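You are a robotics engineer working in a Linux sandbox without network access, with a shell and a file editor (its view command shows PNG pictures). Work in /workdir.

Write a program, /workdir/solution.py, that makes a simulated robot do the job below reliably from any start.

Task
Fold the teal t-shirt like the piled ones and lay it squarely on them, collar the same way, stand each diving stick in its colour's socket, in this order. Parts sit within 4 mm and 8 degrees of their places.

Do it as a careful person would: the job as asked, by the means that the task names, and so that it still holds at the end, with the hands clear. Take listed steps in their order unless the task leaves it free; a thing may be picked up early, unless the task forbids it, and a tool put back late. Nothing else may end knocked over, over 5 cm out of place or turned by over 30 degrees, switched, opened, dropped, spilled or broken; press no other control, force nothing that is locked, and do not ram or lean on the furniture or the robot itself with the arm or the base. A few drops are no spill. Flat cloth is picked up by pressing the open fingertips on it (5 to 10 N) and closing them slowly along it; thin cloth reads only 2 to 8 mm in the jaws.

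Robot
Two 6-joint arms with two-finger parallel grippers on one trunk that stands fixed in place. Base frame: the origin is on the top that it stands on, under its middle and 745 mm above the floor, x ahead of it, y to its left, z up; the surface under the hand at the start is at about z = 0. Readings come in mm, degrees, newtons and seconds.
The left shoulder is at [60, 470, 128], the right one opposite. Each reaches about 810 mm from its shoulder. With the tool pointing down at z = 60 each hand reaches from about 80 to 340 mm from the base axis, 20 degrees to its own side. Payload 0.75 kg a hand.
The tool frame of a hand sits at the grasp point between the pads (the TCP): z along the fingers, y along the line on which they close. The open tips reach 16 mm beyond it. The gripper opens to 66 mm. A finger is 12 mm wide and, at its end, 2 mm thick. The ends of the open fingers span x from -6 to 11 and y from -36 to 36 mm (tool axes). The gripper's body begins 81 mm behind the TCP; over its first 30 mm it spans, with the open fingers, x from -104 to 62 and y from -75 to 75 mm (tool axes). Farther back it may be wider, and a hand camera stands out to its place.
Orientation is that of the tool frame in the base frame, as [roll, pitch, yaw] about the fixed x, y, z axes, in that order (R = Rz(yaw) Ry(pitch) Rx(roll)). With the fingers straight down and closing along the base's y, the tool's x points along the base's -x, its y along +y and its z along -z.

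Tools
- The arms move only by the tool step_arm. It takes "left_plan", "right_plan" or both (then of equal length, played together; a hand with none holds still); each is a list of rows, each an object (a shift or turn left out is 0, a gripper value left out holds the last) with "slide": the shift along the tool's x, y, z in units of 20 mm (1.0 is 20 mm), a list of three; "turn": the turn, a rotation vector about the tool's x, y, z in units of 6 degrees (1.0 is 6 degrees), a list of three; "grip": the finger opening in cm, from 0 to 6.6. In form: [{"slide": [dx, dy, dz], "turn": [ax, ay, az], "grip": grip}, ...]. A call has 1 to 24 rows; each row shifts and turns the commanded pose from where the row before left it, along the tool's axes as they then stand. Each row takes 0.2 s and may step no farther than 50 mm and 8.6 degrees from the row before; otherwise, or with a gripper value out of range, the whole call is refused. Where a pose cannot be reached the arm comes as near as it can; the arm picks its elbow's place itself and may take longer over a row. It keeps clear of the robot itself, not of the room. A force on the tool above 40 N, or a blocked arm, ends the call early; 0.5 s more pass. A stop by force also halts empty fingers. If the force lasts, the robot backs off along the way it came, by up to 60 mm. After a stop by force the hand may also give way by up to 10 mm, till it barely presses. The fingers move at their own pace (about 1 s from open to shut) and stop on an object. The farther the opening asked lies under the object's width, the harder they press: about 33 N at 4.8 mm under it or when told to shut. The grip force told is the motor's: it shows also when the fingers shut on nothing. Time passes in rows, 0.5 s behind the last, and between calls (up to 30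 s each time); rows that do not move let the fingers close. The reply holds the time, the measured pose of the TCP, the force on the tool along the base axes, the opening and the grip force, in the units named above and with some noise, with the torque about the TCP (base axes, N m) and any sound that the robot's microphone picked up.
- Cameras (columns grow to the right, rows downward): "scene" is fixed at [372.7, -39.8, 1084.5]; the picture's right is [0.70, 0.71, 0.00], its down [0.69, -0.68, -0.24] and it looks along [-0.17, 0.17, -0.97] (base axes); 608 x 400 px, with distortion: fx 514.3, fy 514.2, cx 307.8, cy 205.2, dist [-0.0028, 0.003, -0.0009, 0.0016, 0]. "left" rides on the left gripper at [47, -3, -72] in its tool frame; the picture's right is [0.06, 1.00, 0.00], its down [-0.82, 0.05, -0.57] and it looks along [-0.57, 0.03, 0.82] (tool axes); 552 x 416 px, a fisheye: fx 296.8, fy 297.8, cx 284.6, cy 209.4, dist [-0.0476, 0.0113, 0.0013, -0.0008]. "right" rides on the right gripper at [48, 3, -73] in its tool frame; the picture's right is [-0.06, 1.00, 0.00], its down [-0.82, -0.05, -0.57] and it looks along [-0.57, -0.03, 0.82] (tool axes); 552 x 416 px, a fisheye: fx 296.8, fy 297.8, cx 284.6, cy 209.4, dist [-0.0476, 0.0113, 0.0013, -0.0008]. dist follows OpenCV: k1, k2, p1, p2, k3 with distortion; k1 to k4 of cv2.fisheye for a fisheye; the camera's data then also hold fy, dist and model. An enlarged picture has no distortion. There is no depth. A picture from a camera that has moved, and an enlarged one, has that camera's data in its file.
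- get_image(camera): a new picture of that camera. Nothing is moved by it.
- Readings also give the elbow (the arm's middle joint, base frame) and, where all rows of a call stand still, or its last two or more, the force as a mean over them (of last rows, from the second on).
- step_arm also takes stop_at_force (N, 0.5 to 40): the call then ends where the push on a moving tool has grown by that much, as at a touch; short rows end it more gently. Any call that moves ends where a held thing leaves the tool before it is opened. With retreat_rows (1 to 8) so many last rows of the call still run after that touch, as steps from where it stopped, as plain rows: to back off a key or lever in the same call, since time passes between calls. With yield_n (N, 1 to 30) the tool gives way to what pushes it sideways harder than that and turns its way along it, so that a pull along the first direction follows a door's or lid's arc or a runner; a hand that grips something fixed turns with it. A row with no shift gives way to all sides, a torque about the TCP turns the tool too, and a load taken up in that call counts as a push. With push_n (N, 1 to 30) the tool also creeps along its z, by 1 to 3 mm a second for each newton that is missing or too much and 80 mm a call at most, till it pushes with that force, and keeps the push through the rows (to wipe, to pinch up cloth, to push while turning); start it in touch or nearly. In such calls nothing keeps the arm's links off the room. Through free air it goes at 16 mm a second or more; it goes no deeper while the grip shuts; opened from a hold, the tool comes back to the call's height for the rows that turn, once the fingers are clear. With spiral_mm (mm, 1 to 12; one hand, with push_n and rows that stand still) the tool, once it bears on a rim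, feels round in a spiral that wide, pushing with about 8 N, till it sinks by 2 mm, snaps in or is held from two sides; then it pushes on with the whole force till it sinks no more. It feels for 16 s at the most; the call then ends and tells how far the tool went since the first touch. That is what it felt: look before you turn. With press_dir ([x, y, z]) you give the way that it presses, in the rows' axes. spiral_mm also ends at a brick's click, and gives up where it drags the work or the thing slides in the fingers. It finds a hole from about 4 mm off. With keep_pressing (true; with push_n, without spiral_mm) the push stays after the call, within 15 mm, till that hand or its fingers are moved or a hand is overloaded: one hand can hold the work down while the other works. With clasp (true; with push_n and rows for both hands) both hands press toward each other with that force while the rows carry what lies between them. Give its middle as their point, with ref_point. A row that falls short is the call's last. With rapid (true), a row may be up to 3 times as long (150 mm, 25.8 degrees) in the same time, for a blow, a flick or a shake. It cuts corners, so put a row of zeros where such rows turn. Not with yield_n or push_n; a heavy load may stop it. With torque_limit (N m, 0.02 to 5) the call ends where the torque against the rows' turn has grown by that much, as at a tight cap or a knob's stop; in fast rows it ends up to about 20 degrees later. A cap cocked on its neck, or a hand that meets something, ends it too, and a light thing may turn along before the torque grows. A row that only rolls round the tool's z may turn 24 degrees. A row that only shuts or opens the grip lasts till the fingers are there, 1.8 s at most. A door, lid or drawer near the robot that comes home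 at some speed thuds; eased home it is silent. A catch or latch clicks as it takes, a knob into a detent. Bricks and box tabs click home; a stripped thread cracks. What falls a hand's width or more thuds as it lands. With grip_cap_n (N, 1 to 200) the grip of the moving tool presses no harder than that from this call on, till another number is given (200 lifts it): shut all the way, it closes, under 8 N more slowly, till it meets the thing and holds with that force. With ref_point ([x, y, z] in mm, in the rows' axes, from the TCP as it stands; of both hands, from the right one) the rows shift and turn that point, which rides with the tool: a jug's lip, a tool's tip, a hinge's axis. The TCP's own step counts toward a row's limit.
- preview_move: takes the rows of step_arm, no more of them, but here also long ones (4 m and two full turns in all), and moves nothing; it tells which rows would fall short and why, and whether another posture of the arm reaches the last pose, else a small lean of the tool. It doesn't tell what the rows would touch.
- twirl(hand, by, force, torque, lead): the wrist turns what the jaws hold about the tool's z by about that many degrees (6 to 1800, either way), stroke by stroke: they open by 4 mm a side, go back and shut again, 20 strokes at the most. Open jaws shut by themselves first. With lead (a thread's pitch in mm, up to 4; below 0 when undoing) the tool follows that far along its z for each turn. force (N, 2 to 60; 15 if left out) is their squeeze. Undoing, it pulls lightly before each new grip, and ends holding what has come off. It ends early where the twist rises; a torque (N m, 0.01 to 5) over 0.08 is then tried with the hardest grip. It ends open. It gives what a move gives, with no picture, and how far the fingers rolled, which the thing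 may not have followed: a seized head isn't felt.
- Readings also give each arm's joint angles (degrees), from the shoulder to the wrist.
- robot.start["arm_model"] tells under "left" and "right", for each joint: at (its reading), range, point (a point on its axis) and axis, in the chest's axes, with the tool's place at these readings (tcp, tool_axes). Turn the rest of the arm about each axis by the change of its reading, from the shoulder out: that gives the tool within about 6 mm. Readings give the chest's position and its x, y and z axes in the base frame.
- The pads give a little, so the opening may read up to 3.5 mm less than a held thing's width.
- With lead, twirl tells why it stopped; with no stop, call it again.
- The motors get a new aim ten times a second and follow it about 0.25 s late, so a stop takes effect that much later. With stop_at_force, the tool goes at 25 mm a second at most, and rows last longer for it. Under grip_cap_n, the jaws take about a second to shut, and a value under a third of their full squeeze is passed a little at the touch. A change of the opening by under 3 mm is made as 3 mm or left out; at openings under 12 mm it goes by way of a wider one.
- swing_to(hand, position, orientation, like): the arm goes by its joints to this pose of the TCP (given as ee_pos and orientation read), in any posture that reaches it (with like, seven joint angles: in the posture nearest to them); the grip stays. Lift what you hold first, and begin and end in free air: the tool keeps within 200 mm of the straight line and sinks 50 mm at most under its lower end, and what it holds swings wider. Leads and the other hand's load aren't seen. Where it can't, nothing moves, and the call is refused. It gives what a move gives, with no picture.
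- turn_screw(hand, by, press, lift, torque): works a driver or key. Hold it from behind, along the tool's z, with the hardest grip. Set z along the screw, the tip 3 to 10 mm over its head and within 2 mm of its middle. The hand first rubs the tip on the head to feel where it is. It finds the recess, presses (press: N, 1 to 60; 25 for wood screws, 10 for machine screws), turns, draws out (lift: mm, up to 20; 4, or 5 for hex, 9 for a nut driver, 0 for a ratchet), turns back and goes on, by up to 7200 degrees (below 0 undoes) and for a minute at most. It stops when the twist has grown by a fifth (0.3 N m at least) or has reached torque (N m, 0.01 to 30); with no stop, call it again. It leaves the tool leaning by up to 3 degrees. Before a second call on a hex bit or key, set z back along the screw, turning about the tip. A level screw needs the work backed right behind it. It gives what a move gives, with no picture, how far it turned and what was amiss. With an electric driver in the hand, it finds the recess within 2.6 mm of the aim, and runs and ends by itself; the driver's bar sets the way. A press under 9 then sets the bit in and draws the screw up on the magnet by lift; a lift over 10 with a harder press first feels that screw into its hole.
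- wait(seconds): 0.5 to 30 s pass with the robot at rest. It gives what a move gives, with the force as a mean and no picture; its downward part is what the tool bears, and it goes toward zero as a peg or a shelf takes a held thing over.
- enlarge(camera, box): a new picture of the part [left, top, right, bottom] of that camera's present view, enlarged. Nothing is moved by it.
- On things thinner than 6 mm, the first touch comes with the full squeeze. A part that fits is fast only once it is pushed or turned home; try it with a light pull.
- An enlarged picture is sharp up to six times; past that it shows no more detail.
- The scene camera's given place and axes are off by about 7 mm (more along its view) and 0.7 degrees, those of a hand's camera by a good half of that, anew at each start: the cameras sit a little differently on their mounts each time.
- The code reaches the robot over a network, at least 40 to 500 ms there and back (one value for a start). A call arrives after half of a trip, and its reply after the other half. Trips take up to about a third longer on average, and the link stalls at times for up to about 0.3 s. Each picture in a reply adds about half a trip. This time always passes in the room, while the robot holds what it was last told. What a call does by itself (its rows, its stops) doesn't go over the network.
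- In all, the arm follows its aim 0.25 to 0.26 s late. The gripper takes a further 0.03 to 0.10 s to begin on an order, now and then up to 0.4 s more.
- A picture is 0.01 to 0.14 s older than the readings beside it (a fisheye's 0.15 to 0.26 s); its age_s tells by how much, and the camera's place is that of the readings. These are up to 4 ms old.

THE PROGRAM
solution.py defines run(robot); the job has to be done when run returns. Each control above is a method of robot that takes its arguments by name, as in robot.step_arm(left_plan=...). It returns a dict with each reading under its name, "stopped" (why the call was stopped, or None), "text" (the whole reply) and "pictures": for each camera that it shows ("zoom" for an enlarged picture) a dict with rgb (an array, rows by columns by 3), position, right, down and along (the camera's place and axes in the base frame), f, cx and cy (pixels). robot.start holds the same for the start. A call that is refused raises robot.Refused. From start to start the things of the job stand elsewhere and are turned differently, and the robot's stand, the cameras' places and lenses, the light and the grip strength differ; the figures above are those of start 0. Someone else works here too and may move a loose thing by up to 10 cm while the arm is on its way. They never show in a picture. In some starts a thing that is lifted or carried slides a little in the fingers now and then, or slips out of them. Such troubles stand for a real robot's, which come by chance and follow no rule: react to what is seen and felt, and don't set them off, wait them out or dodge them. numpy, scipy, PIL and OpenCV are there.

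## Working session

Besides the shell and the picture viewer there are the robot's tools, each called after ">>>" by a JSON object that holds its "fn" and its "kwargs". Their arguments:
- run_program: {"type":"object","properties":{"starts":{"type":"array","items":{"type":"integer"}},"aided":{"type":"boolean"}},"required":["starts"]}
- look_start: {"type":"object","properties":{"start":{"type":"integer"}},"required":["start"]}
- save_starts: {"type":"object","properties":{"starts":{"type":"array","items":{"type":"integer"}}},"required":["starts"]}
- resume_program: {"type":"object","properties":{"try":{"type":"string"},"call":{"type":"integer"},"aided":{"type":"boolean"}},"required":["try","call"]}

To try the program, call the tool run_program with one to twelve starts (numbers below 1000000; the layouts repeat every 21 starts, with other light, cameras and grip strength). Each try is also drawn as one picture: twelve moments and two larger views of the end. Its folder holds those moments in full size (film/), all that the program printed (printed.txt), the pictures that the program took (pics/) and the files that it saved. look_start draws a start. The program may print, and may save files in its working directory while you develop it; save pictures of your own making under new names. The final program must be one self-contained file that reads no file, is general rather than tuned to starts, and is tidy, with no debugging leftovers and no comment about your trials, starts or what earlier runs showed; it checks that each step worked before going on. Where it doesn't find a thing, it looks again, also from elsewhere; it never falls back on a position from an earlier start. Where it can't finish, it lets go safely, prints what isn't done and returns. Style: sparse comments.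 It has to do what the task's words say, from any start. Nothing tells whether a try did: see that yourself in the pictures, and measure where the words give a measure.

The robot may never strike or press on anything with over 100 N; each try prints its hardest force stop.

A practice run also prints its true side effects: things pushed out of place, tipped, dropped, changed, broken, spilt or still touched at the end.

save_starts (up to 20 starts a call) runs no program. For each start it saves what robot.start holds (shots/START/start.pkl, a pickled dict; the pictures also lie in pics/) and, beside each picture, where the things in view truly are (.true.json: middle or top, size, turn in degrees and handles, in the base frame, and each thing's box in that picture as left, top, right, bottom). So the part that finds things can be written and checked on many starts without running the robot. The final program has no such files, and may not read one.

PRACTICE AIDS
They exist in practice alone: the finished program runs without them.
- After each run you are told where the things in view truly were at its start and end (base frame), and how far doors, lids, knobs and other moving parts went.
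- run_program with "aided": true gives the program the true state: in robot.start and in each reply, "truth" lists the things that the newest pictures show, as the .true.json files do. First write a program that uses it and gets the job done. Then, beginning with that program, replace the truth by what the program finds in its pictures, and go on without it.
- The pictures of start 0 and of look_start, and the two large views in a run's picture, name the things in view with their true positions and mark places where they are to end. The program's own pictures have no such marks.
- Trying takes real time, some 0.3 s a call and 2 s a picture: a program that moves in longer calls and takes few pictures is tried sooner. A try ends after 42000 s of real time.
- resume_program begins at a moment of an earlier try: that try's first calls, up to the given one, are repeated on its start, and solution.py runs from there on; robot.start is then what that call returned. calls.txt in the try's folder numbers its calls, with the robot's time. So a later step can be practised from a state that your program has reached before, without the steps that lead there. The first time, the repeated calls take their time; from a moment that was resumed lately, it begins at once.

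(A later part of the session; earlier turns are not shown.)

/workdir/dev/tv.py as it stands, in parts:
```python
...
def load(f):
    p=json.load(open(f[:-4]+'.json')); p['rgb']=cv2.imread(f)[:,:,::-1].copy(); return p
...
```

```bash
cd /workdir/dev; cat src/b_marks.py; cat src/e_sticks.py; cat build.py x_sticks.py
```

```text
# ---------------------------------------------------------------- sticks, sockets, calibration

STICKS = ("purple", "green", "pink", "yellow", "blue", "red")
STICK_LENGTH, STICK_AXIS, SOCKET_TOP, SOCKET_MIDDLE = 120.0, 8.0, 36.0, 22.0
BENCH = Grid((60, -180), (620, 680), 1.0)


def whole_blobs(rgb, seen, grid, colour, gaps):
    """Measures of the blobs of a colour that nothing cuts off."""
    inside = cv2.erode(seen.astype(np.uint8), grid.disc(5)) > 0
    outlines = grid.outlines(tidy(coloured(rgb, colour) & seen, grid, 3, gaps))
    return [measure(o) for o in outlines if len(o) > 40 and inside[tuple(grid.pixels(o).T[::-1])].all()]


def lying_sticks(view, slack=0.1, grid=BENCH):
    """Middle and direction of each stick that lies in full view."""
    rgb, seen = view.top(grid, STICK_AXIS)
    found = {}
    for colour in STICKS:
        mask = tidy(coloured(rgb, colour) & seen, grid, 5, 1)
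        parts = [o for o in grid.outlines(mask) if len(o) > 40 and measure(o)[3] < 45][:7]
        inside = cv2.erode(seen.astype(np.uint8), grid.disc(5)) > 0
        best = slack
        for count in (1, 2, 3):
            for group in itertools.combinations(parts, count):
                outline = np.vstack(group)
                middle, along, length, width, area = measure(outline)
                filled = sum(measure(o)[4] for o in group) / max(area, 1)
                miss = abs(length / (STICK_LENGTH + 2) - 1)
                if (miss < best and 11 < width < 45 and filled > 0.68
                        and inside[tuple(grid.pixels(outline).T[::-1])].all()):
                    best, found[colour] = miss, (middle, along)
    return found


def sockets(view, grid=BENCH):
    """Middle of each socket in view: a round blob of colour beside others of its kind."""
    rgb, seen = view.top(grid, SOCKET_MIDDLE)
    blobs = [(colour, middle) for colour in STICKS
             for middle, _, length, width, _ in whole_blobs(rgb, seen, grid, colour, 13)
             if 23 < width < 42 and length < 85]
    mates = lambda p, colour: {c for c, q in blobs if c != colour and 38 < norm(p - q) < 80}
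    return {c: p for c, p in sorted(blobs, key=lambda b: len(mates(b[1], b[0]))) if len(mates(p, c)) >= 2}


def sightings(view, slack):
    marks = {("stick", c): at(p, STICK_AXIS) for c, (p, _) in lying_sticks(view, slack).items()}
    marks.update({("socket", c): at(p, SOCKET_MIDDLE) for c, p in sockets(view).items()})
    return marks


def adjust(arms, views, slack):
    """Bundle adjustment of both arms' errors and of the sticks' and sockets' places."""
    seen = [sightings(view, slack) for view in views]
    names = sorted({name for marks in seen for name in marks})
    if not names:
        return {}, dict.fromkeys(arms, 0)
    guess = vec([np.median([marks[n] for marks in seen if n in marks], 0) for n in names])
    data = [(view, [names.index(n) for n in marks], view.pixels(list(marks.values())),
             vec([0.5 if n[0] == "socket" else 1 for n in marks])[:, None]) for view, marks in zip(views, seen) if marks]
    spread = np.tile(vec(1.0, 0.7, 1.0, 2.5, 1.5, 2.0, 2.0, 2.0, 2.0, 0.3, 0.3, 0.3), 2)
    freedom = vec([[40, 40, 3 if n[0] == "socket" else 0.4] for n in names])

    def unpack(x):
        return dict(zip(arms, (x[:24] * spread).reshape(2, 12))), guess + x[24:].reshape(-1, 3) * freedom

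    def misses(x):
        errors, points = unpack(x)
        pixels = np.concatenate([((view.pixels(points[i], view.pose(errors[view.arm.name])) - uv) * weight).ravel()
                                 for view, i, uv, weight in data]) / 0.6
        return np.r_[np.sign(pixels) * np.sqrt(4 * np.log1p(pixels ** 2 / 4)), x]

    x = np.r_[np.concatenate([arm.error for arm in arms.values()]) / spread, np.zeros(guess.size)]
    r = least_squares(misses, x, max_nfev=40)  #D
    x = r.x  #D
    x = least_squares(misses, x, max_nfev=40).x  #F
    errors, points = unpack(x)
    for name, arm in arms.items():
        arm.error = errors[name]
    adjust.fit, adjust.spread = r, spread  #D
    counts = {h: sum(len(i) for view, i, _, _ in data if view.arm.name == h) for h in arms}
    return dict(zip(names, points)), counts


def park(rig, hand):
    arm = rig.arms[hand]
    place = arm.shoulder * [1, 1, 0] + vec(170, 130 * np.sign(arm.shoulder[1]), 280)
    return place, aim(arm.toward(place), 90), 66


def look_at(rig, hand, target, distance, swing=0.0, slant=0.0, roll=0.0, lowest=150):
    """Picture of a target, from as near the asked viewpoint as the arm gets; None if there is none."""
    arm = rig.arms[hand]
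    for more, farther in sorted(itertools.product(range(0, 45, 5), range(-90, 200, 30)),
                                key=lambda o: o[0] + abs(o[1]) / 4):
        pose = viewing_pose(arm, target, distance + farther, swing, slant + more, roll)
        if pose[0][2] > lowest and arm.easy(pose):
            rig.move(**{hand: (*pose, 66)}, rest=1)
            return rig.look(hand)
    return None


def calibrate(rig):
    """The joints read some degrees off: find by how much from pictures taken in different postures."""
    rig.move(right=park(rig, "right"))
    views, marks = [], {}
    for spot in ((380, 320, 0), (400, 120, 0), (300, 480, 0), (300, 200, 0)):
        views.append(look_at(rig, "left", spot, 380, slant=10))
        marks.update(sightings(views[-1], 0.15))
        if len(marks) >= 10:
            break
    if len(marks) < 3:
        raise Trouble("the diving sticks and their stand were not found")
    middle = at(np.mean(list(marks.values()), 0), 10)
    for viewpoint in ((330, 0, 10, -70), (300, -60, 35, -20), (250, 0, 40, 0), (300, 60, 35, 20),
                      (330, 0, 10, 70), (330, 0, 0, 140)):
        views.append(look_at(rig, "left", middle, *viewpoint))
    rig.move(left=park(rig, "left"))
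    for viewpoint in ((700, 0, 55, 0), (480, -20, 50, -40), (420, 0, 40, 0), (360, 0, 50, 0), (480, 20, 50, 40),
                      (430, 0, 45, 90), (600, 0, 50, 60)):
        views.append(look_at(rig, "right", middle, *viewpoint))
    views = [view for view in views if view is not None]
    for slack in (0.2, 0.08):
        marks, counts = adjust(rig.arms, views, slack)
    rig.log('calibrated', counts, *[a.error for a in rig.arms.values()], 'res', np.median(np.abs(adjust.fit.fun[:-60])))  #D
    if rig.truth:  #D
        SOCK = {'purple': (-50, -25), 'green': (-50, 25), 'pink': (0, -25), 'yellow': (0, 25), 'blue': (50, -25), 'red': (50, 25)}  #D
        rig.log('  mark errors', [(p - (rig.truth[n[1] + ' diving stick']['centre'] if n[0] == 'stick' else vec(rig.truth['diving stick stand']['centre']) + [*SOCK[n[1]], 4])).round(0).astype(int).tolist() for n, p in marks.items()])  #D
    return marks


# ---------------------------------------------------------------- standing the sticks

GRIP_FROM_MIDDLE, STICK_OPENING = 42.0, 36.0


def column(p, top, radius):
    return [vec(*(p[:2] + radius * bearing(a)), z) for z in np.arange(top, 0, -18) for a in range(0, 360, 60)]


def clearance(pose, points, opening):
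    """Least distance of the points from the gripper's body and fingers."""
    x, y, z = ((points - pose[0]) @ pose[1]).T
    y, back = np.abs(y), np.clip(-z + TIP, 0, 97) / 97
    body = np.maximum.reduce([-104 - x, x - 62, y - 75, z + 81, -260 - z])
    camera = np.maximum.reduce([np.abs(x - 47) - 18, y - 20, np.abs(z + 76) - 16])
    fingers = np.maximum.reduce([np.abs(x - 2) - 9 - 16 * back, y - opening / 2 - 3 - 40 * back,
                                 opening / 2 - 8 - y, z - TIP, -81 - z])
    return min(body.min(), camera.min(), fingers.min() + 8)


class StickJob:
    """What is known of the sticks and their sockets, and the steps to stand them."""

    def __init__(self, rig, marks, pile):
        self.rig, self.arm, self.pile = rig, rig.arms["left"], pile
        self.holes = {c: p[:2] for (kind, c), p in marks.items() if kind == "socket"}
        self.lying = {c: (p[:2], vec(0, 1)) for (kind, c), p in marks.items() if kind == "stick"}
        self.standing = set()

    def obstacles(self, but):
        points = column(self.arm.shoulder, 130, 75) + column(vec(0, 0), 500, 25)
        for colour, p in self.holes.items():
            points += column(p, SOCKET_TOP, 15) + (column(p, STICK_LENGTH + 4, 9) if colour in self.standing else [])
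        for colour, (p, along) in self.lying.items():
            points += [at(p + along * s + left_of(along) * w, z) for s in range(-60, 61, 12)
                       for w, z in ((-9, 8), (0, 16), (9, 8)) if colour != but]
        if self.pile is not None:
            points += [at(self.pile.place(s, w), PILE_TOP + 35) for s in np.linspace(0, 229, 9)
                       for w in np.linspace(-95, 95, 7)]
        return vec(points)

    def note(self, view):
        """Take in what a picture shows; the stand is rigid, so its sockets move together."""
        lying = lying_sticks(view)
        self.lying.update({c: s for c, s in lying.items() if c not in self.standing})
        seen = {c: p for c, p in empty_sockets(view).items() if c not in self.standing}
        both = [c for c in seen if c in self.holes]
        if both:
            old, new = (vec([complex(*d[c]).real for c in both]) + 1j * vec([d[c][1] for c in both])
                        for d in (self.holes, seen))
            twist = np.angle(np.vdot(old - old.mean(), new - new.mean())) if len(both) > 1 else 0.0
            for colour, p in self.holes.items():
                q = (complex(*p) - old.mean()) * np.exp(1j * twist) + new.mean()
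                self.holes[colour] = vec(q.real, q.imag)
        self.holes.update(seen)
        return lying, seen

    def find(self, colour):
        """Look at a lying stick from above, searching the table if it is not where it was."""
        spots = [self.lying[colour][0]] if colour in self.lying else []
        for spot in spots + [(400, 330), (420, 130), (280, 480), (400, -30), (200, 250)]:
            for roll in (0, 50):
                view = look_at(self.rig, "left", at(spot, STICK_AXIS), 270, roll=roll, lowest=170)
                if view is not None and colour in self.note(view)[0]:
                    if norm(self.lying[colour][0] - spot) < 70 or roll:
                        return True
                    spot = self.lying[colour][0]
                elif not spots or spot is not spots[0]:
                    break
        return False

    def upright(self, colour, held, foot, height, points):
        """Best clearance and pose that stand the held stick over its socket."""
        best = (-np.inf, None)
        for azimuth in range(-180, 180, 10):
            frame = spin("z", azimuth) @ held
            low, high = ((at(self.holes[colour], z) - frame @ foot, frame) for z in (4, height))
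            if self.arm.easy(low) and self.arm.easy(high):
                q = self.arm.inverse(low)
                score = min(clearance(low, points, STICK_OPENING), 20) - np.abs(q[[3, 5]]).sum() / 60
                best = max(best, (score, frame), key=lambda b: b[0])
        return best

    def plan(self, colour):
        """Grasp near one end with the fingers leaning along the stick, so that they lean when it stands too."""
        middle, along = self.lying[colour]
        points, options = self.obstacles(colour), []
        for top, dip in itertools.product((along, -along), (45, 55, 65)):
            pose = by_tips(at(middle + top * (GRIP_FROM_MIDDLE - 5), 5), aim(heading(-top), dip))
            if self.arm.easy(pose) and self.arm.easy((pose[0] + UP * 120, pose[1])):
                foot = pose[1].T @ (at(middle - top * STICK_LENGTH / 2, STICK_AXIS) - pose[0])
                score, _ = self.upright(colour, aim(0, dip + 90), foot, 150, points)
                options.append((min(score, clearance(pose, points, STICK_OPENING)) - (dip - 45) / 5, top, pose))
        self.rig.log('plan', colour, [round(o[0]) if np.isfinite(o[0]) else None for o in options])  #D
        if not options or not np.isfinite(max(o[0] for o in options)):
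            raise Trouble(f"the {colour} stick is out of reach")
        return max(options, key=lambda o: o[0])[1:]

    def pick(self, colour):
        """Returns the tool's frame with the stick upright, and the stick's foot in the tool's axes."""
        rig = self.rig
        top, (p, frame) = self.plan(colour)
        rig.move(left=[(at(p, 170), frame, STICK_OPENING), (p + UP * 28, frame)])
        rig.settle(left=(p + UP * 22, frame))
        rig.state('over', ['left'])  #D
        down = (frame.T @ -UP).tolist()
        rig.step({"left": [row()] * 8}, push_n=2, press_dir=down)
        rig.state('touch', ['left'])  #D
        rig.grip(["left"], 0, 5)
        rig.state('shut', ['left'])  #D
        p, frame = rig.pose("left")
        level = unit(np.cross(frame[:, 1], UP))
        axis = level * np.sign(level[:2] @ top)
        foot = frame.T @ (at(self.lying[colour][0] - top * STICK_LENGTH / 2, STICK_AXIS + 1) - p) * [1, 0, 1]
        held = np.vstack([np.cross(frame[:, 1], axis), frame[:, 1], axis]) @ frame
        if not 10 < rig.width("left") < 24:
            rig.grip(["left"], STICK_OPENING)
            held = None
        rig.move(left=(at(p, 170), frame))
        return held, foot

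    def insert(self, colour, held, foot):
        rig = self.rig
        frame = self.upright(colour, held, foot, 150, self.obstacles(colour))[1]
        if frame is None:
            return False
        over = lambda z, shift=(0, 0): (at(self.holes[colour] + shift, z) - frame @ foot, frame)
        here = rig.pose("left")
        rig.move(left=[(at(here[0], 230), here[1]), over(150)], rest=1)
        for _ in range(3):
            rig.state('high', ['left'])  #D
            if rig.width("left") < 10:
                return False
            self.note(rig.look("left"))
            rig.move(left=[over(150), over(SOCKET_TOP + 16)])
            rig.settle(1.2, left=over(SOCKET_TOP + 10))
            rig.log('hover', rig.pose('left')[0] - over(SOCKET_TOP + 10)[0], turn_between(frame, rig.pose('left')[1]), rig.truth.get(colour + ' diving stick'))  #D
            rig.look("left")  #D
            rig.log('   true', rig.truth.get(colour + ' diving stick'), self.holes[colour])  #D
            rig.step({"left": [row((0, 0, 0))] * 12}, push_n=6, spiral_mm=7, press_dir=(frame.T @ -UP).tolist())
            p, now = rig.pose("left")
            rig.log('pushed', p + now @ foot, rig.last['text'][:300].replace('\n', ' '), rig.last['text'][-300:].replace('\n', ' '))  #D
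            if (p + now @ foot)[2] < 14:
                rig.grip(["left"], STICK_OPENING)
                rig.move(left=[(p - now[:, 2] * 40 + UP * 10, now), (at(p - now[:, 2] * 50, 200), now)])
                return True
            rig.move(left=over(150), rest=1)
        return False

    def run(self):
        rig = self.rig
        for colour in ("pink", "yellow", "green", "purple", "red", "blue"):
            if self.find(colour):
                held, foot = self.pick(colour)
                if held is not None and self.insert(colour, held, foot):
                    self.standing.add(colour)
                    self.lying.pop(colour)


def empty_sockets(view):
    """Sockets that show as rings round a dark bore."""
    rgb, seen = view.top(BENCH, SOCKET_MIDDLE + 2)
    found = {}
    for colour in STICKS:
        mask = coloured(rgb, colour)
        for middle, _, length, width, area in whole_blobs(rgb, seen, BENCH, colour, 9):
            bore = norm(BENCH.xy - middle, axis=2) < 9
            if 25 < width < 37 and length < 48 and mask[bore].mean() < 0.7:
                found[colour] = middle
    return found
"""build.py [final] : joins src/*.py into solution.py; lines tagged #D are for development, #F for the final file"""
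import sys,glob,re
final='final' in sys.argv; extra=[a for a in sys.argv[1:] if a.endswith('.py')]
src=''.join(open(f).read() for f in sorted(glob.glob('/workdir/dev/src/*.py'))+extra)
out=[]
for l in src.split('\n'):
    if l.endswith('#D'):
        if not final: out.append(l)
    elif l.endswith('#F'):
        if final: out.append(l[:-2].rstrip())
    else: out.append(l)
txt='\n'.join(out)
if final: txt=re.sub(r'\n{3,}(?=[ ]+\S)','\n\n',re.sub(r'\n{4,}','\n\n\n',txt))
open('/workdir/solution.py','w').write(txt)
if not final: open('/workdir/dev/sol.py','w').write(txt)


PILE_TOP = 42.0
def run(robot):
    rig = Rig(robot)
    marks = calibrate(rig)
    rig.move(right=park(rig, 'right'))
    class P:
        t = rig.truth['folded white t-shirt']; u = bearing(t['yaw'] - 90)
        def place(s, a, w): return vec(s.t['centre'][:2]) + s.u * (a - 114) + left_of(s.u) * w
    StickJob(rig, marks, P()).run()
    look_at(rig, 'left', (300, 330, 30), 380, slant=30)
    for n, t in rig.truth.items(): rig.log(n, t['centre'], t.get('tilt'), t.get('yaw'))
```

```bash
cd /workdir/dev; cat lib.py exp009.py; cat fake2.py vt.py; ls ../runs; ls ../runs/009_start15 ../runs/009_start15/pics; cat ../runs/009_start15/calls.txt
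```

```text
import numpy as np, cv2, time, pickle
from scipy.spatial.transform import Rotation as Rot, Slerp
A=lambda *v: np.array(v if len(v)>1 else v[0],float)
def unit(v): v=np.asarray(v,float); return v/(np.linalg.norm(v)+1e-12)
def down(yaw=0.,tilt=0.,toward=0.):
    """fingers down; yaw 0 closes along y; tilt leans the fingertips toward the azimuth 'toward'"""
    R=Rot.from_euler('z',yaw,degrees=True)*Rot.from_matrix(np.diag([-1.,1,-1]))
    t=np.radians(toward)
    return (Rot.from_rotvec(np.radians(tilt)*A(np.sin(t),-np.cos(t),0))*R).as_matrix()
def frame(z,y):
    z=unit(z); y=unit(np.asarray(y,float)-z*np.dot(y,z)); return np.column_stack([np.cross(y,z),y,z])
def rays(pic,uv):
    uv=np.asarray(uv,float).reshape(-1,1,2)
    K=A([[pic['f'],0,pic['cx']],[0,pic.get('fy',pic['f']),pic['cy']],[0,0,1]])
    d=np.asarray(pic.get('dist',np.zeros(5)),float)
    n=(cv2.fisheye.undistortPoints(uv,K,d) if pic.get('model')=='fisheye' else cv2.undistortPoints(uv,K,d)).reshape(-1,2)
    return n[:,:1]*A(pic['right'])+n[:,1:]*A(pic['down'])+A(pic['along'])
def onplane(pic,uv,z=0.):
    r=rays(pic,uv); o=A(pic['position']); return o+r*((z-o[2])/r[:,2])[:,None]
def project(pic,P):
    q=(np.asarray(P,float).reshape(-1,3)-A(pic['position']))@np.column_stack([pic['right'],pic['down'],pic['along']])
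    d=np.asarray(pic.get('dist',np.zeros(5)),float)
    if pic.get('model')=='fisheye':
        r=np.hypot(q[:,0],q[:,1])+1e-9; t=np.arctan2(r,q[:,2]); t2=t*t
        n=q[:,:2]*(t*(1+t2*(d[0]+t2*(d[1]+t2*(d[2]+t2*d[3]))))/r)[:,None]
    else:
        x,y=q[:,0]/q[:,2],q[:,1]/q[:,2]; r2=x*x+y*y; k=1+r2*(d[0]+r2*(d[1]+r2*d[4]))
        n=np.column_stack([x*k+2*d[2]*x*y+d[3]*(r2+2*x*x),y*k+d[2]*(r2+2*y*y)+2*d[3]*x*y])
    return n*[pic['f'],pic.get('fy',pic['f'])]+[pic['cx'],pic['cy']]
def topview(pic,x0=-100,x1=650,y0=-800,y1=600,res=1.5,z=0):
    X,Y=np.meshgrid(np.arange(x0,x1,res),np.arange(y0,y1,res),indexing='ij')
    uv=project(pic,np.column_stack([X.ravel(),Y.ravel(),np.full(X.size,z)])).astype(np.float32)
    return cv2.remap(pic['rgb'],uv[:,0].reshape(X.shape),uv[:,1].reshape(X.shape),cv2.INTER_LINEAR)
class Bot:
    def __init__(s,robot):
        s.r=robot; s.last=robot.start; s.n=0; s.T0=time.time(); s.grip={}
    def pos(s,h): return A(s.last[h+'_ee_pos'])
    def rot(s,h): return Rot.from_euler('xyz',s.last[h+'_orientation'],degrees=True).as_matrix()
    def show(s,tag,hands=('left','right')):
        r=s.last
        print(f"[{s.n}] {tag} t={r['t']}",*[f"{h[0]}:{r[h+'_ee_pos']} {r[h+'_orientation']} F{r[h+'_contact_force']} w{r[h+'_width']} g{r[h+'_grasp_force']}" for h in hands],r['stopped'] or '',flush=True)
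    def call(s,name,**k):
        r=getattr(s.r,name)(**k); s.n+=1
        if 't' in r: s.last=r
        return r
    def pic(s,cam='scene'):
        r=s.call('get_image',camera=cam); s.truth=r.get('truth'); return r['pictures'][cam]
    def zoom(s,cam,box):
        r=s.call('enlarge',camera=cam,box=[int(b) for b in box]); s.truth=r.get('truth'); return r['pictures']['zoom']
    def teal(s):
        for t in s.truth or []:
            if t['name'].startswith('teal'): return t
    def rows(s,h,poses):
        p,R=s.pos(h),s.rot(h); out=[]
        for q,Q,g in poses:
            row={'slide':(R.T@(q-p)/20).tolist(),'turn':(Rot.from_matrix(R.T@Q).as_rotvec(degrees=True)/6).tolist()}
            if g is not None: row['grip']=g/10
            out.append(row); p,R=q,Q
        return out
    def play(s,tracks,**k):
        """tracks: hand -> list of (p,R,grip)"""
        n=len(next(iter(tracks.values()))); rows={h:s.rows(h,t) for h,t in tracks.items()}
        for i in range(0,n,24):
            r=s.call('step_arm',**{h+'_plan':v[i:i+24] for h,v in rows.items()},**k)
            if r['stopped']: break
        return r
    def go(s,left=None,right=None,step=45,turn=8,**k):
        """each hand: list of waypoints (p,R,grip), equal counts"""
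        W={h:(w if isinstance(w,list) else [w]) for h,w in (('left',left),('right',right)) if w is not None}
        cur={h:(s.pos(h),s.rot(h)) for h in W}; tr={h:[] for h in W}
        for i in range(len(next(iter(W.values())))):
            seg={}; n=1
            for h in W:
                w=tuple(W[h][i])+(None,None); p=cur[h][0] if w[0] is None else A(w[0]); R=cur[h][1] if w[1] is None else w[1]
                rv=Rot.from_matrix(cur[h][1].T@R).as_rotvec(); seg[h]=(p,R,w[2],rv)
                n=max(n,int(np.ceil(np.linalg.norm(p-cur[h][0])/step)),int(np.ceil(np.degrees(np.linalg.norm(rv))/turn)))
            for h,(p,R,g,rv) in seg.items():
                for j in range(1,n+1):
                    tr[h].append((cur[h][0]+(p-cur[h][0])*j/n,cur[h][1]@Rot.from_rotvec(rv*j/n).as_matrix(),g))
                cur[h]=(p,R)
        return s.play(tr,**k)
    def jaw(s,h,mm,n=1,**k):
        return s.call('step_arm',**{h+'_plan':[{'grip':mm/10}]*n},**k)
def save(name,rgb): cv2.imwrite(name,np.ascontiguousarray(rgb[:,:,::-1]))

# ---- kinematics (right-arm convention; the left arm is its mirror) ----
L1,L2,L3,BEND=305.9,300.,199.7,11.3
LO=A(-173,-102,4,-173,-103,-173); HI=A(173,68,176,173,124,173)
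SH={'left':A(60,470,128),'right':A(60,-470,128)}
MIR=np.diag([1.,-1,1])
def _r(ax,a): return Rot.from_euler(ax,a,degrees=True).as_matrix()
TOOL=A([[0,0,1],[0,1,0],[-1,0,0]])
def fk(h,q):
    B=_r('z',q[0]); a=np.radians(q[1]+BEND); e=B@A(np.sin(a),0,np.cos(a))*L1
    F=B@_r('y',q[1]+q[2]-90); R=F@_r('x',q[3])@_r('y',q[4])@_r('x',q[5])@TOOL
    w=e+F[:,0]*L2; p=w+R[:,2]*L3
    if h=='left': return SH[h]+MIR@p,MIR@R@MIR,SH[h]+MIR@e,SH[h]+MIR@w
    return SH[h]+p,R,SH[h]+e,SH[h]+w
def ik(h,p,R,near=None):
    p=A(p)-SH[h]
    if h=='left': p,R=MIR@p,MIR@R@MIR
    w=p-R[:,2]*L3; r=np.hypot(w[0],w[1]); d=np.linalg.norm(w)
    if d>L1+L2-4 or r<60: return None
    q1=np.degrees(np.arctan2(w[1],w[0]))
    up=np.arctan2(r,w[2])-np.arccos((L1*L1+d*d-L2*L2)/(2*L1*d))
    el=np.degrees(np.arctan2(w[2]-L1*np.cos(up),r-L1*np.sin(up)))
    q2=np.degrees(up)-BEND; q3=90-q2-el
    M=(_r('z',q1)@_r('y',-el)).T@R@TOOL.T
    b=np.degrees(np.arccos(np.clip(M[0,0],-1,1))); best=None
    for s in (1,-1):
        q=A(q1,q2,q3,np.degrees(np.arctan2(s*M[1,0],-s*M[2,0])),s*b,np.degrees(np.arctan2(s*M[0,1],s*M[0,2])))
        if (q>=LO).all() and (q<=HI).all():
            c=np.abs(q-near).sum() if near is not None else abs(q[3])
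            if best is None or c<best[0]: best=(c,q)
    return None if best is None else best[1]
def joints(b,h): return A(b.last[h+'_joint angles'])[[0,1,3,4,5,6]]
def aim(az,el,roll=0.):
    """tool pointing to azimuth az, el degrees below level; roll 0: camera underneath, jaws level"""
    return _r('z',az)@_r('y',el)@_r('x',roll)@TOOL

def ang(R,Q): return np.degrees(Rot.from_matrix(R.T@Q).magnitude())
def lerp(a,b,t):
    return a[0]+(b[0]-a[0])*t, a[1]@Rot.from_rotvec(Rot.from_matrix(a[1].T@b[1]).as_rotvec()*t).as_matrix()
def route(h,q,a,b,n=40):
    """dense poses from a to b: straight if the joints allow, else by the joints"""
    out=[]; c=q
    for i in range(1,n+1):
        P=lerp(a,b,i/n); s=ik(h,*P,near=c)
        if s is None and i<4: out.append(P); continue
        if s is None or np.abs(s-c).max()>25: break
        out.append(P); c=s
    else: return out,c
    e=ik(h,*b,near=q)
    if e is None: raise ValueError(f'{h} cannot reach {b[0]} {b[1][:,2]}')
    return [fk(h,q+(e-q)*i/n)[:2] for i in range(1,n+1)],e
def move(s,left=None,right=None,step=47,turn=8.2,hold=0,**k):
    W={h:(w if isinstance(w,list) else [w]) for h,w in (('left',left),('right',right)) if w is not None}
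    cur={h:(s.pos(h),s.rot(h)) for h in W}; q={h:joints(s,h) for h in W}; tr={h:[] for h in W}
    for i in range(len(next(iter(W.values())))):
        D={}; G={}; cost=np.zeros(40)
        for h in W:
            w=tuple(W[h][i])+(None,None); b=(cur[h][0] if w[0] is None else A(w[0]),cur[h][1] if w[1] is None else w[1])
            d,q[h]=route(h,q[h],cur[h],b); D[h]=[cur[h]]+d; G[h]=w[2]; cur[h]=b
            cost=np.maximum(cost,[max(np.linalg.norm(u[0]-v[0])/step,ang(u[1],v[1])/turn,1e-4) for u,v in zip(D[h],D[h][1:])])
        c=np.r_[0,np.cumsum(cost)]; n=int(np.ceil(c[-1]))
        for t in np.interp(np.arange(1,n+1)*c[-1]/n,c,np.arange(41)):
            j=min(int(t),39)
            for h in W: tr[h].append(lerp(D[h][j],D[h][j+1],t-j)+(G[h],))
    for h in W: tr[h]+=[tr[h][-1]]*hold
    return s.play(tr,**k)
Bot.move=move
def log(s,*a):
    with open('log.txt','a') as f: print(f'[{s.n} t={s.last["t"]} r={time.time()-s.T0:.0f}]',*a,file=f)
def st(s,tag,hands=('left','right')):
    r=s.last
    s.log(tag,*[f"{h[0]}:{np.round(r[h+'_ee_pos']).astype(int).tolist()} z{s.rot(h)[:,2].round(2).tolist()} F{np.round(r[h+'_contact_force']).astype(int).tolist()} w{r[h+'_width']} g{r[h+'_grasp_force']}" for h in hands],(r['stopped'] or '')[:90])
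Bot.log=log; Bot.st=st
def tr(s):
    t=s.teal()
    if t: s.log('   TRUE own',A(t['own_corners']).astype(int).tolist(),'neck',t['neck'],'open',t['lies_open'],'top',t['top_z'])
    return t
Bot.tr=tr
STILL={'slide':[0,0,0.001]}
def pinch(b,tg,op=50,z=22,push=6,n=5):
    """tg: hand -> (xy,R)"""
    b.move(**{h:[(A(g[0],g[1],z+70),R,op),(A(g[0],g[1],z),R)] for h,(g,R) in tg.items()}); b.st('near',tg)
    rows=[STILL]*n+[dict(STILL,grip=op/10*f) for f in (.8,.6,.4,.2,0,0,0,0)]
    b.call('step_arm',**{h+'_plan':rows for h in tg},push_n=push,press_dir=(b.rot(list(tg)[-1]).T@[0,0,-1]).tolist()); b.st('shut',tg)
def shut(b,h,mm=0,n=5): b.call('step_arm',**{h+'_plan':[dict(STILL,grip=mm/10)]*n})
def toward(h,p):
    d=A(p)-SH[h]; return np.degrees(np.arctan2(d[1],d[0]))
def high(h,p,el=0,roll=0):
    for e in range(el,-60,-5):
        R=aim(toward(h,p),e,roll)
        if ik(h,p,R) is not None and ik(h,A(p)+[0,0,15],R) is not None: return (A(p),R)
    raise ValueError(f'high {h} {p}')
def reach(h,tip,els=(90,80,70,60,50,45,40,35,30),az=None):
    """steepest pose with the fingertips at tip, jaws level"""
    for e in els:
        R=aim(toward(h,tip) if az is None else az,e)
        p=A(tip)-R[:,2]*16
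        if all(ik(h,p+d,R) is not None for d in (A(0,0,0),A(0,0,60),unit((p-SH[h])*[1,1,0])*12)): return e
    raise ValueError(f'reach {h} {tip}')
def tipose(h,tip,el=None,az=None):
    if el is None: el=reach(h,tip,els=range(90,-41,-5),az=az) if tip[2]<120 else min(reach(h,tip,els=range(60,-41,-5),az=az),60)
    R=aim(toward(h,tip) if az is None else az,el); return A(tip)-R[:,2]*16,R
def pinch1(b,h,xy,R,op=45,push=6,n=4,z=8,base=0):
    tip=A(xy[0],xy[1],base+z); p=tip-R[:,2]*16
    b.move(**{h:[(p+[0,0,55],R,op),(p,R)]}); b.st('near',[h])
    rows=[STILL]*n+[dict(STILL,grip=op/10*f) for f in (.75,.5,.25,0,0,0,0)]
    b.call('step_arm',**{h+'_plan':rows},push_n=push,press_dir=(R.T@[0,0,-1]).tolist()); b.st('shut',[h])
def yawfit(h,d):
    """tool-down frame that closes along direction d"""
    y=np.degrees(np.arctan2(d[1],d[0]))-90; return y
def downclose(h,p,d):
    t=toward(h,p); y=yawfit(h,d); y=t+(y-t+90)%180-90; return down(y)
def rel(b,hands,mm=30):
    b.call('step_arm',**{h+'_plan':[dict(STILL,grip=mm/10)]*3 for h in hands})
_G=sorted([(a,e) for a in range(-90,91,5) for e in range(-100,61,5)],key=lambda g:(g[0]*.6)**2+g[1]**2)
def fit(h,tip,az,el):
    """pose with the fingertips at tip, as near to (az, el) as the arm allows"""
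    for da,de in _G:
        R=aim(az+da,el+de); p=A(tip)-R[:,2]*16; q=ik(h,p,R)
        if q is not None and q[2]>24 and q[2]<168 and abs(q[4])<120 and abs(q[3])<120 and abs(q[4])>8 and np.hypot(*(p-R[:,2]*L3-SH[h])[:2])>110: return p,R
    raise ValueError(f'fit {h} {tip}')
import sys,os; sys.path.insert(0,'/workdir/dev')
from lib import *
TH=np.radians(8); U=A(np.cos(TH),np.sin(TH),0); V=A(-U[1],U[0],0); E0=A(120,-130,0); Z=A(0,0,1)
def lane(s,w,z): return E0+U*s-V*w+Z*z
def pose(h,tip): return fit(h,tip,-70,50) if h=='left' else fit(h,tip,50,70)
def drape(b,hold,s0,sg,z0=14,cap=999):
    """hold: hand -> (w, l)"""
    L=max(l for w,l in hold.values())
    b.move(**{h:[pose(h,lane(np.clip(s0+sg*90,100,300),w,l+45)),pose(h,lane(s0+sg*20,w,l+35))] for h,(w,l) in hold.items()},hold=3); b.st('spread'); b.pic(); b.tr()
    fs=np.linspace(0,L,5)
    b.move(**{h:[pose(h,lane(s0+sg*min(f,l-5,cap),w,max(l-f,z0))) for f in fs] for h,(w,l) in hold.items()},step=42); b.st('laid')
    rel(b,['left','right']); return survey(b)
def survey(b):
    b.move(left=[(b.pos('left')+[0,40,70],None,66),(A(300,330,300),down())],right=[(b.pos('right')+[0,0,120],None,66),(A(260,-330,330),aim(25,105))]); b.pic('right')
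    b.move(right=(A(300,-640,300),aim(0,90))); b.pic(); return b.tr()
def grab2(b,ga,gb,db):
    pl=tipose('left',A(ga[0],ga[1],5)); Rr=downclose('right',gb,db)
    b.move(left=(pl[0]+Z*55,pl[1],45),right=(A(gb[0],gb[1],90),Rr,45)); b.pic('left'); b.pic('right')
    pinch1(b,'left',ga,pl[1]); pinch1(b,'right',gb,Rr)
    b.move(left=tipose('left',b.pos('left')+Z*120),right=(b.pos('right')+Z*120,None))
def run(robot):
    b=Bot(robot); k=int(os.getcwd().split('start')[-1]); flip=k in (7,13)
    t={t['name']:t for t in robot.start['truth']}['teal t-shirt']; c=A(t['centre']); n=unit((A(t['neck'])-c)*[1,1,0]); m=A(-n[1],n[0],0)
    g=A(t['neck'])+m*15+n*3; y=(np.degrees(np.arctan2(n[1],n[0]))+90)%180-90
    R=down(y if not flip else y-180*np.sign(y)); b.log('yaw',y)
    b.move(left=(A(330,250,250),down()),right=(A(g[0],g[1],130),R))
    pinch1(b,'right',g,R,55)
    y1=-150 if not flip else -40
    b.move(right=[(A(g[0],g[1],200),R),(A(390,y1-410,500),aim(-15,10))],hold=2)
    b.move(right=[(A(390,y1-410,430),aim(-15,20)),(A(390,y1-80,90),aim(35,55)),(A(390,y1,30),aim(45,65))],step=40); b.st('laid')
    rel(b,['right'],45); t=survey(b)
    N=A(t['neck']); S=A(t['own_corners'][3]); S=S+unit((N-S)*[1,1,0])*5
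    if flip:
        Sa=A(t['own_corners'][2]); Sa=Sa+unit((N-Sa)*[1,1,0])*5
        grab2(b,Sa,S,np.cross(N-S,Z))
        drape(b,{'left':(-60,330),'right':(370,330)},20,1)
        return
    grab2(b,N-[0,5,0],S,np.cross(N-S,Z))
    if k in (4,5): t=drape(b,{'left':(90,400),'right':(360,310)},350,-1,cap=320)
    else: t=drape(b,{'left':(90,400),'right':(360,310)},20,1,cap=310)
    hb,ha=A(t['own_corners'][:2]); e=unit((ha-hb)*[1,1,0]); up=np.cross(e,Z); up*=np.sign(up@(A(t['neck'])-ha))
    ga=ha+up*3; gb=hb+up*3
    grab2(b,ga,gb,up-e); d=np.linalg.norm((ga-gb)[:2])
    drape(b,{'left':(10,385),'right':(10+max(d,255),385)},405,-1)
"""kinematic dry run with a crude renderer (sticks, sockets, pile, optional cloth polygon)"""
import sys,os,pickle,json,importlib; sys.path.insert(0,'/workdir/dev')
import sol; from sol import *
from scipy.spatial.transform import Rotation as Rot
SOCK={'purple':(-50,-25),'green':(-50,25),'pink':(0,-25),'yellow':(0,25),'blue':(50,-25),'red':(50,25)}
RGB={'pink':(200,100,145),'red':(150,35,30),'yellow':(200,160,30),'green':(50,115,60),'blue':(45,70,140),'purple':(95,55,135),'teal':(45,100,110)}
class Fake:
    class Refused(Exception): pass
    def __init__(s,k):
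        s.start=pickle.load(open(f'/workdir/shots/{k%21}/start.pkl','rb')); s.c=dict(s.start); s.arms={h:Arm(h,s.start) for h in('left','right')}
        s.T={t['name']:t for c in('scene','left','right') for t in json.load(open(f'/workdir/shots/{k%21}/pics/000_{c}.true.json'))['things']}
        s.start['truth']=list(s.T.values()); s.cloth=None; s.rel={}; s.held=0
        for h in s.arms:
            p=s.start['pictures'][h]; P,R=s.pose(h); s.rel[h]=(R.T@(vec(p['position'])-P),R.T@np.column_stack([p[k] for k in('right','down','along')]))
    def pose(s,h): return vec(s.c[h+'_ee_pos']),Rot.from_euler('xyz',s.c[h+'_orientation'],degrees=True).as_matrix()
    def step_arm(s,**k):
        c=s.c=dict(s.c); c['stopped']=None
        for h,arm in s.arms.items():
            rows=k.get(h+'_plan')
            if not rows: continue
            assert len(rows)<=24
            p,R=s.pose(h); q=np.delete(c[h+'_joint angles'],2); m=3 if k.get('rapid') else 1
            for r in rows:
                d=vec(r.get('slide',[0,0,0]))*20; w=vec(r.get('turn',[0,0,0]))*6
                assert norm(d)<=50*m and norm(w)<=8.6*m,(d,w)
                p=p+R@d; R=R@turned(w); e=arm.inverse((p,R),q)
                if e is None: print('  no ik',h,p.round())
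                else:
                    if np.abs(e-q).max()>45: print('  jump',h,q.round(),e.round())
                    q=e
                low=min((p+R@vec(x,y,z))[2] for x,y,z in[(-104,75,-81),(-104,-75,-81),(62,75,-81),(62,-75,-81),(0,0,16)])
                if low<-1: print('  low',h,p.round(),round(low))
                if 'grip' in r: c[h+'_width']=max(3 if s.cloth is not None else 16,r['grip']*10)
            if 'push_n' in k: p=p-UP*(42 if 'spiral_mm' in k else max(0,min(40,(p+R[:,2]*16)[2]-3)))
            c[h+'_ee_pos']=p.tolist(); c[h+'_orientation']=Rot.from_matrix(R).as_euler('xyz',degrees=True).tolist(); c[h+'_joint angles']=np.insert(q,2,0).tolist(); n=len(rows)
        c['t']=round(c['t']+.7+.2*n,1); return c
    def wait(s,seconds): return s.c
    def get_image(s,camera):
        p=dict(s.start['pictures'][camera]); P,R=s.pose(camera); p['position']=P+R@s.rel[camera][0]; F=R@s.rel[camera][1]
        for i,k in enumerate(('right','down','along')): p[k]=F[:,i]
        im=np.zeros((416,552,3),np.uint8); im[:]=(155,125,90); p['rgb']=im; v=View(p,s.arms[camera],np.zeros(6),(P,R)); a=np.radians(np.arange(0,360,30))
        def solid(X,col,hull=True):
            u=v.pixels(X,v.given); u=cv2.convexHull(u.astype(np.float32)) if hull else u; cv2.fillPoly(im,[(u*16).astype(np.int32)],col,cv2.LINE_AA,4)
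        dense=lambda Q:np.vstack([np.linspace(x,y,8) for x,y in zip(Q,np.roll(Q,-1,0))])
        solid(dense(vec([[565,-900,0],[565,900,0],[1500,900,0],[1500,-900,0]])),(250,225,200),False)
        t=s.T['folded white t-shirt']; u=at(bearing(t['yaw']-90),0); n=vec(-u[1],u[0],0); C=at(t['centre'],42)
        solid(dense(vec([C+u*x+n*y for x,y in[(-90,-94),(-114,-45),(-100,0),(-114,45),(-90,94),(114,94),(114,-94)]])),(160,158,155),False); solid([C+u*45+vec(np.cos(x),np.sin(x),0)*42 for x in a],(190,148,55))
        if s.cloth is not None: solid(dense(vec([at(x,4) for x in s.cloth(s)])),RGB['teal'],False)
        S=vec(s.T['diving stick stand']['centre'])
        for c in SOCK:
            C=vec(s.T[c+' diving stick']['centre']); solid(np.vstack([C+[0,e,0]+np.outer(np.cos(a),[9,0,0])+np.outer(np.sin(a),[0,0,8]) for e in(-60,60)]),RGB[c])
            ring=lambda r,z:np.column_stack([S[0]+SOCK[c][0]+r*np.cos(a),S[1]+SOCK[c][1]+r*np.sin(a),0*a+z])
            solid(np.vstack([ring(15,8),ring(15,36)]),RGB[c]); solid(ring(10,36),(15,15,15))
        return {'pictures':{camera:p},'truth':s.start['truth']}
if __name__=='__main__':
    for k in map(int,sys.argv[1:]):
        d=f'/tmp/fake_start{k}'; os.system(f'rm -rf {d}'); os.makedirs(d); os.chdir(d); f=Fake(k)
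        if hasattr(sol,'FAKE_CLOTH'): f.cloth=sol.FAKE_CLOTH
        try: sol.run(f); print(k,'ok',f.c['t'])
        except Exception as e:
            import traceback; print(k,'FAIL',[(x.name,x.lineno) for x in traceback.extract_tb(e.__traceback__)][1:],repr(e))
"""vt.py OUT COLS W files.pkl : tile raw views"""
import sys,pickle,cv2,numpy as np,os
def tile(ims,cols,W):
    ims=[cv2.resize(i,(W,int(i.shape[0]*W/i.shape[1])),interpolation=cv2.INTER_AREA if i.shape[1]>W else cv2.INTER_CUBIC) for i in ims]
    H=max(i.shape[0] for i in ims); ims=[np.pad(i,((0,H-i.shape[0]),(0,0),(0,0))) for i in ims]
    while len(ims)%cols: ims.append(np.zeros_like(ims[0]))
    return np.vstack([np.hstack(ims[i:i+cols]) for i in range(0,len(ims),cols)])
if __name__=='__main__':
    ims=[]
    for f in sys.argv[4:]:
        im=pickle.load(open(f,'rb'))[0]['rgb'][...,::-1].copy(); cv2.putText(im,'/'.join(f.split('/')[-2:])[:-4],(3,14),0,.55,(0,0,255),1); ims.append(im)
    cv2.imwrite(sys.argv[1],tile(ims,int(sys.argv[2]),int(sys.argv[3])))
002_start1
004_start15
005_start15
006_start15
006_start3
006_start4
007_start0
007_start11
007_start13
007_start15
007_start20
007_start4
007_start5
007_start7
007_start8
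008_start0
008_start11
008_start13
008_start15
008_start20
009_start13
009_start14
009_start15
009_start4
009_start5
009_start7
010_start12
010_start26
010_start3
010_start8
011_start0
011_start12
011_start17
011_start20
011_start27
011_start3
../runs/009_start15:
calls.txt
film
film.png
log.txt
pics
printed.txt
solution.py

../runs/009_start15/pics:
000_left.json
000_left.png
000_right.json
000_right.png
000_scene.json
000_scene.png
010_right.json
010_right.png
013_scene.json
013_scene.png
015_left.json
015_left.png
016_right.json
016_right.png
026_scene.json
026_scene.png
031_right.json
031_right.png
034_scene.json
034_scene.png
1 2.5 s step_arm
2 4.1 s step_arm
3 17.4 s step_arm
4 21.6 s step_arm
5 25.8 s step_arm
6 27.6 s step_arm
7 30.3 s step_arm
8 30.4 s get_image
9 32.6 s step_arm
10 32.7 s get_image
11 35.9 s step_arm
12 36.0 s get_image
13 36.2 s get_image
14 37.5 s step_arm
15 45.8 s step_arm
16 47.0 s step_arm
17 51.5 s step_arm
18 52.8 s step_arm
19 57.4 s step_arm
20 57.5 s get_image
21 61.7 s step_arm
22 63.4 s step_arm
23 67.2 s step_arm
24 67.3 s get_image
25 69.5 s step_arm
26 69.7 s get_image
```

View /workdir/start0/pics/000_scene.png

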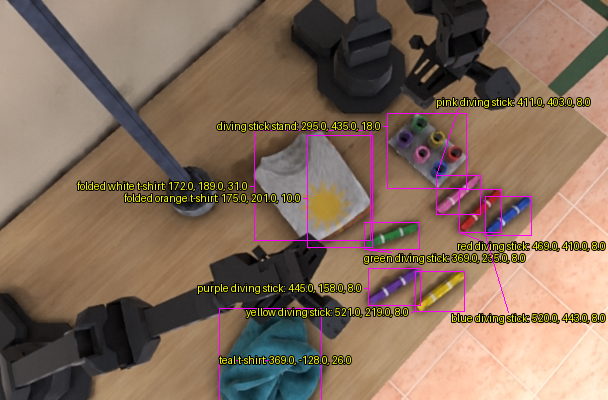

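View /workdir/runs/009_start15/film.png

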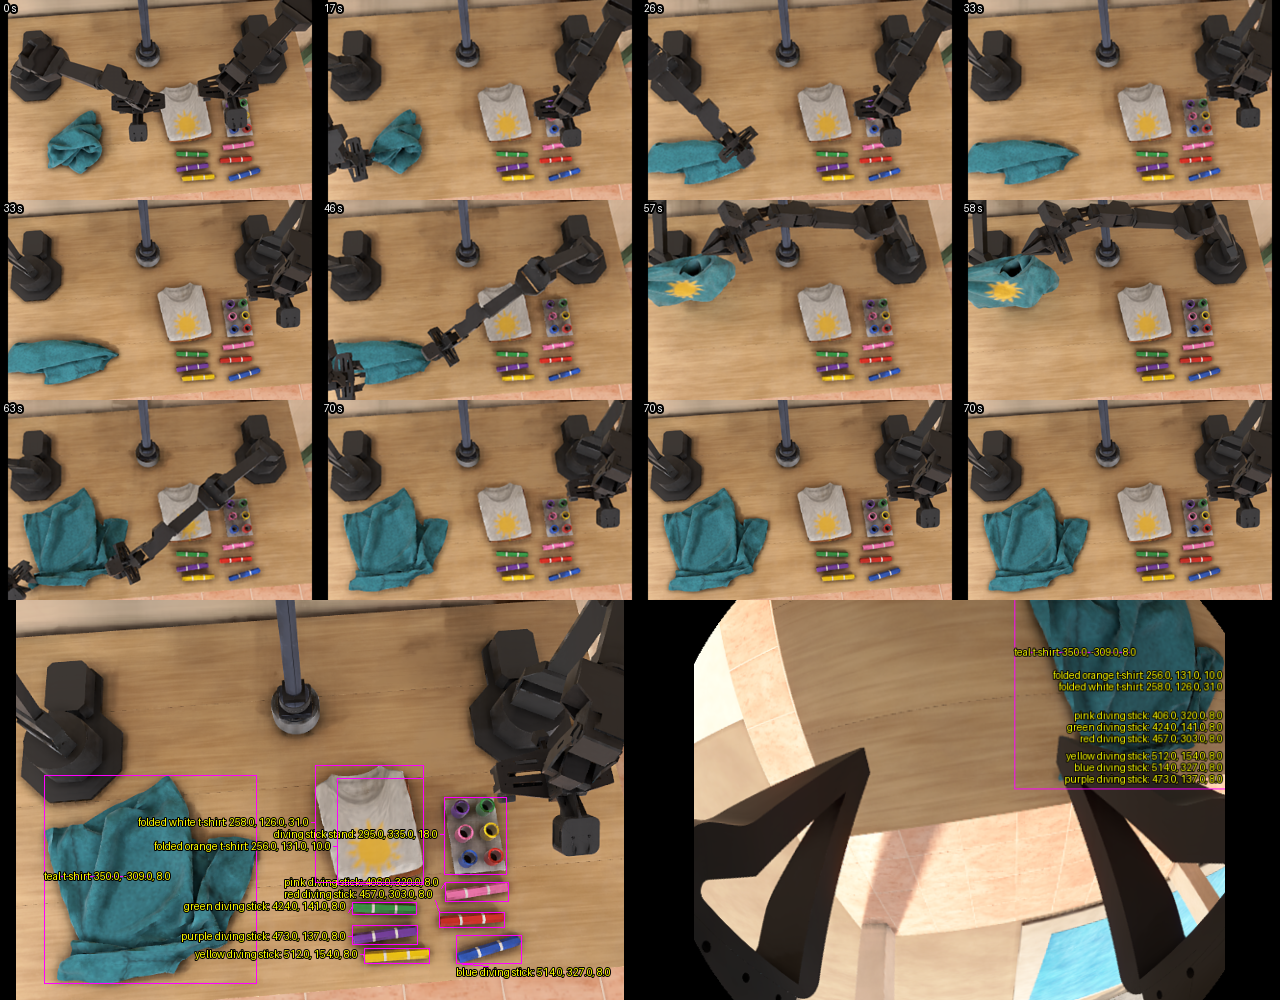

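```bash
cd /workdir/runs; cat 009_start15/log.txt; python - <<'E'
import json
for k in range(21):
    T={t['name']:t for c in('scene','left','right') for t in json.load(open(f'/workdir/shots/{k}/pics/000_{c}.true.json'))['things']}
    st=[T[n]['centre'][:2] for n in T if n.endswith('stick')]
    import numpy as np
    st=np.array(st)
    p=T['folded white t-shirt']
    print(k,'pile',np.round(p['centre'][:2]),round(p['yaw']-90),'heap',np.round(T['teal t-shirt']['centre'][:2]) if 'teal t-shirt' in T else None,'stand',T['diving stick stand']['centre'][:2],'sticks',st[np.argsort(st[:,1])].round().astype(int).tolist()[:3])
print(T['teal t-shirt']); print(p)
E
```

```text
[0 t=0.0 r=0] yaw -69.21175431096968
[2 t=4.1 r=16] near r:[406, -398, 26] z[0.0, 0.0, -1.0] F[2, 0, 4] w55.1 g0.1 
[3 t=17.4 r=437] shut r:[408, -397, 17] z[0.01, 0.0, -1.0] F[2, -1, 8] w5.5 g5.7 
[5 t=25.8 r=647] laid l:[332, 249, 247] z[-0.01, 0.0, -1.0] F[3, -4, 1] w66.1 g0.1 r:[397, -158, 31] z[0.32, 0.28, -0.91] F[-7, -6, 0] w4.9 g3.7 
[10 t=32.6 r=725]    TRUE own [[411, -559, 15], [366, -494, 1], [460, -316, 5], [467, -401, 14]] neck [417.0, -165.0, 3.0] open 0.34 top 44.0
[14 t=37.5 r=745] near l:[413, -161, 26] z[0.34, -0.63, -0.7] F[0, 0, 4] w44.9 g0.1 
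[15 t=45.8 r=936] shut l:[406, -170, 22] z[0.35, -0.65, -0.68] F[-1, 0, 10] w2.9 g11.5 
[16 t=47.0 r=978] near r:[468, -397, 28] z[0.01, -0.0, -1.0] F[1, 0, 4] w44.9 g0.0 
[17 t=51.5 r=1135] shut r:[469, -396, 19] z[0.02, 0.0, -1.0] F[-2, 0, 10] w3.5 g32.8 
[19 t=57.4 r=1249] spread l:[164, -203, 426] z[0.31, -0.93, -0.19] F[-1, 14, -11] w2.9 g12.2 r:[215, -478, 371] z[0.25, 0.29, -0.92] F[-5, 5, -6] w3.2 g33.1 stopped in row 20 (left hand): the force on the tool passed its limit at 40 N (the reading
[20 t=57.4 r=1255]    TRUE own [[171, -453, 82], [124, -309, 13], [147, -178, 177], [228, -467, 380]] neck [181.0, -215.0, 411.0] open 0.2 top 417.0
[21 t=61.7 r=1336] laid l:[444, -176, 33] z[0.25, -0.74, -0.63] F[-6, 4, 3] w2.9 g11.8 r:[488, -438, 30] z[0.21, 0.26, -0.94] F[-10, 5, 2] w3.2 g33.1 
[26 t=69.5 r=1402]    TRUE own [[216, -455, 18], [140, -300, 2], [284, -105, 13], [485, -463, 20]] neck [472.0, -200.0, 7.0] open 0.71 top 40.0
0 pile [172. 189.] -11 heap [ 369. -128.] stand [295.0, 435.0] sticks [[445, 158], [521, 219], [369, 235]]
1 pile [210.  43.] 4 heap [ 274. -259.] stand [295.0, 335.0] sticks [[526, 62], [465, 144], [382, 171]]
2 pile [228. -49.] -14 heap [ 340. -396.] stand [295.0, 235.0] sticks [[519, 25], [469, 35], [407, 59]]
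3 pile [212.  83.] 4 heap [ 328. -341.] stand [245.0, 285.0] sticks [[383, -14], [471, 65], [375, 121]]
4 pile [203. 113.] 3 heap [ 342. -219.] stand [295.0, 335.0] sticks [[466, 106], [521, 144], [407, 153]]
5 pile [214.  91.] 23 heap [ 271. -158.] stand [295.0, 385.0] sticks [[400, 123], [510, 197], [470, 210]]
6 pile [226.  38.] -15 heap [ 335. -318.] stand [295.0, 235.0] sticks [[513, 23], [427, 41], [470, 60]]
7 pile [243.  78.] -4 heap [ 315. -267.] stand [295.0, 335.0] sticks [[419, 51], [520, 110], [466, 115]]
8 pile [237. 120.] 3 heap [ 312. -221.] stand [295.0, 385.0] sticks [[418, 158], [523, 161], [472, 223]]
9 pile [217. -27.] -8 heap [ 336. -294.] stand [295.0, 235.0] sticks [[483, 38], [527, 49], [425, 51]]
10 pile [240. -64.] 25 heap [ 312. -397.] stand [295.0, 235.0] sticks [[517, 15], [421, 27], [470, 60]]
11 pile [240. 145.] 33 heap [ 376. -153.] stand [295.0, 385.0] sticks [[517, 159], [427, 201], [470, 210]]
12 pile [207. -74.] 19 heap [ 291. -342.] stand [295.0, 235.0] sticks [[468, -7], [397, 31], [526, 53]]
13 pile [191. 134.] -9 heap [ 355. -227.] stand [295.0, 335.0] sticks [[514, 112], [421, 124], [470, 160]]
14 pile [261.  93.] 3 heap [ 374. -334.] stand [295.0, 285.0] sticks [[523, 63], [424, 66], [472, 79]]
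15 pile [258. 126.] 6 heap [ 348. -292.] stand [295.0, 335.0] sticks [[473, 137], [424, 141], [512, 154]]
16 pile [227.  11.] -17 heap [ 336. -407.] stand [295.0, 235.0] sticks [[521, 7], [431, 51], [469, 77]]
17 pile [ 93. 193.] 7 heap [298. -63.] stand [245.0, 485.0] sticks [[318, 198], [469, 306], [313, 336]]
18 pile [204.  67.] -16 heap [ 326. -217.] stand [295.0, 335.0] sticks [[411, 105], [469, 146], [525, 147]]
19 pile [220.  27.] 19 heap [ 348. -272.] stand [295.0, 335.0] sticks [[472, 90], [414, 105], [521, 150]]
20 pile [188. 233.] 7 heap [ 271. -137.] stand [245.0, 485.0] sticks [[357, 251], [421, 290], [467, 304]]
{'name': 'teal t-shirt', 'centre': [271.0, -137.0, 26.0], 'corners': [[160.0, -60.0, 7.0], [252.0, -250.0, 8.0], [386.0, -157.0, 5.0], [322.0, -51.0, 31.0]], 'top_z': 73.0, 'own_corners': [[252.0, -133.0, 1.0], [294.0, -185.0, 1.0], [320.0, -218.0, 5.0], [195.0, -73.0, 1.0]], 'lies_open': 0.24, 'neck': [287.0, -251.0, 1.0], 'box': [410, -97, 600, 126]}
{'name': 'folded white t-shirt', 'centre': [188.0, 233.0, 31.0], 'size': [189.0, 229.0, 21.0], 'yaw': 97.0, 'tilt': 0, 'foot_top_z': [21.0, 42.0]}
```

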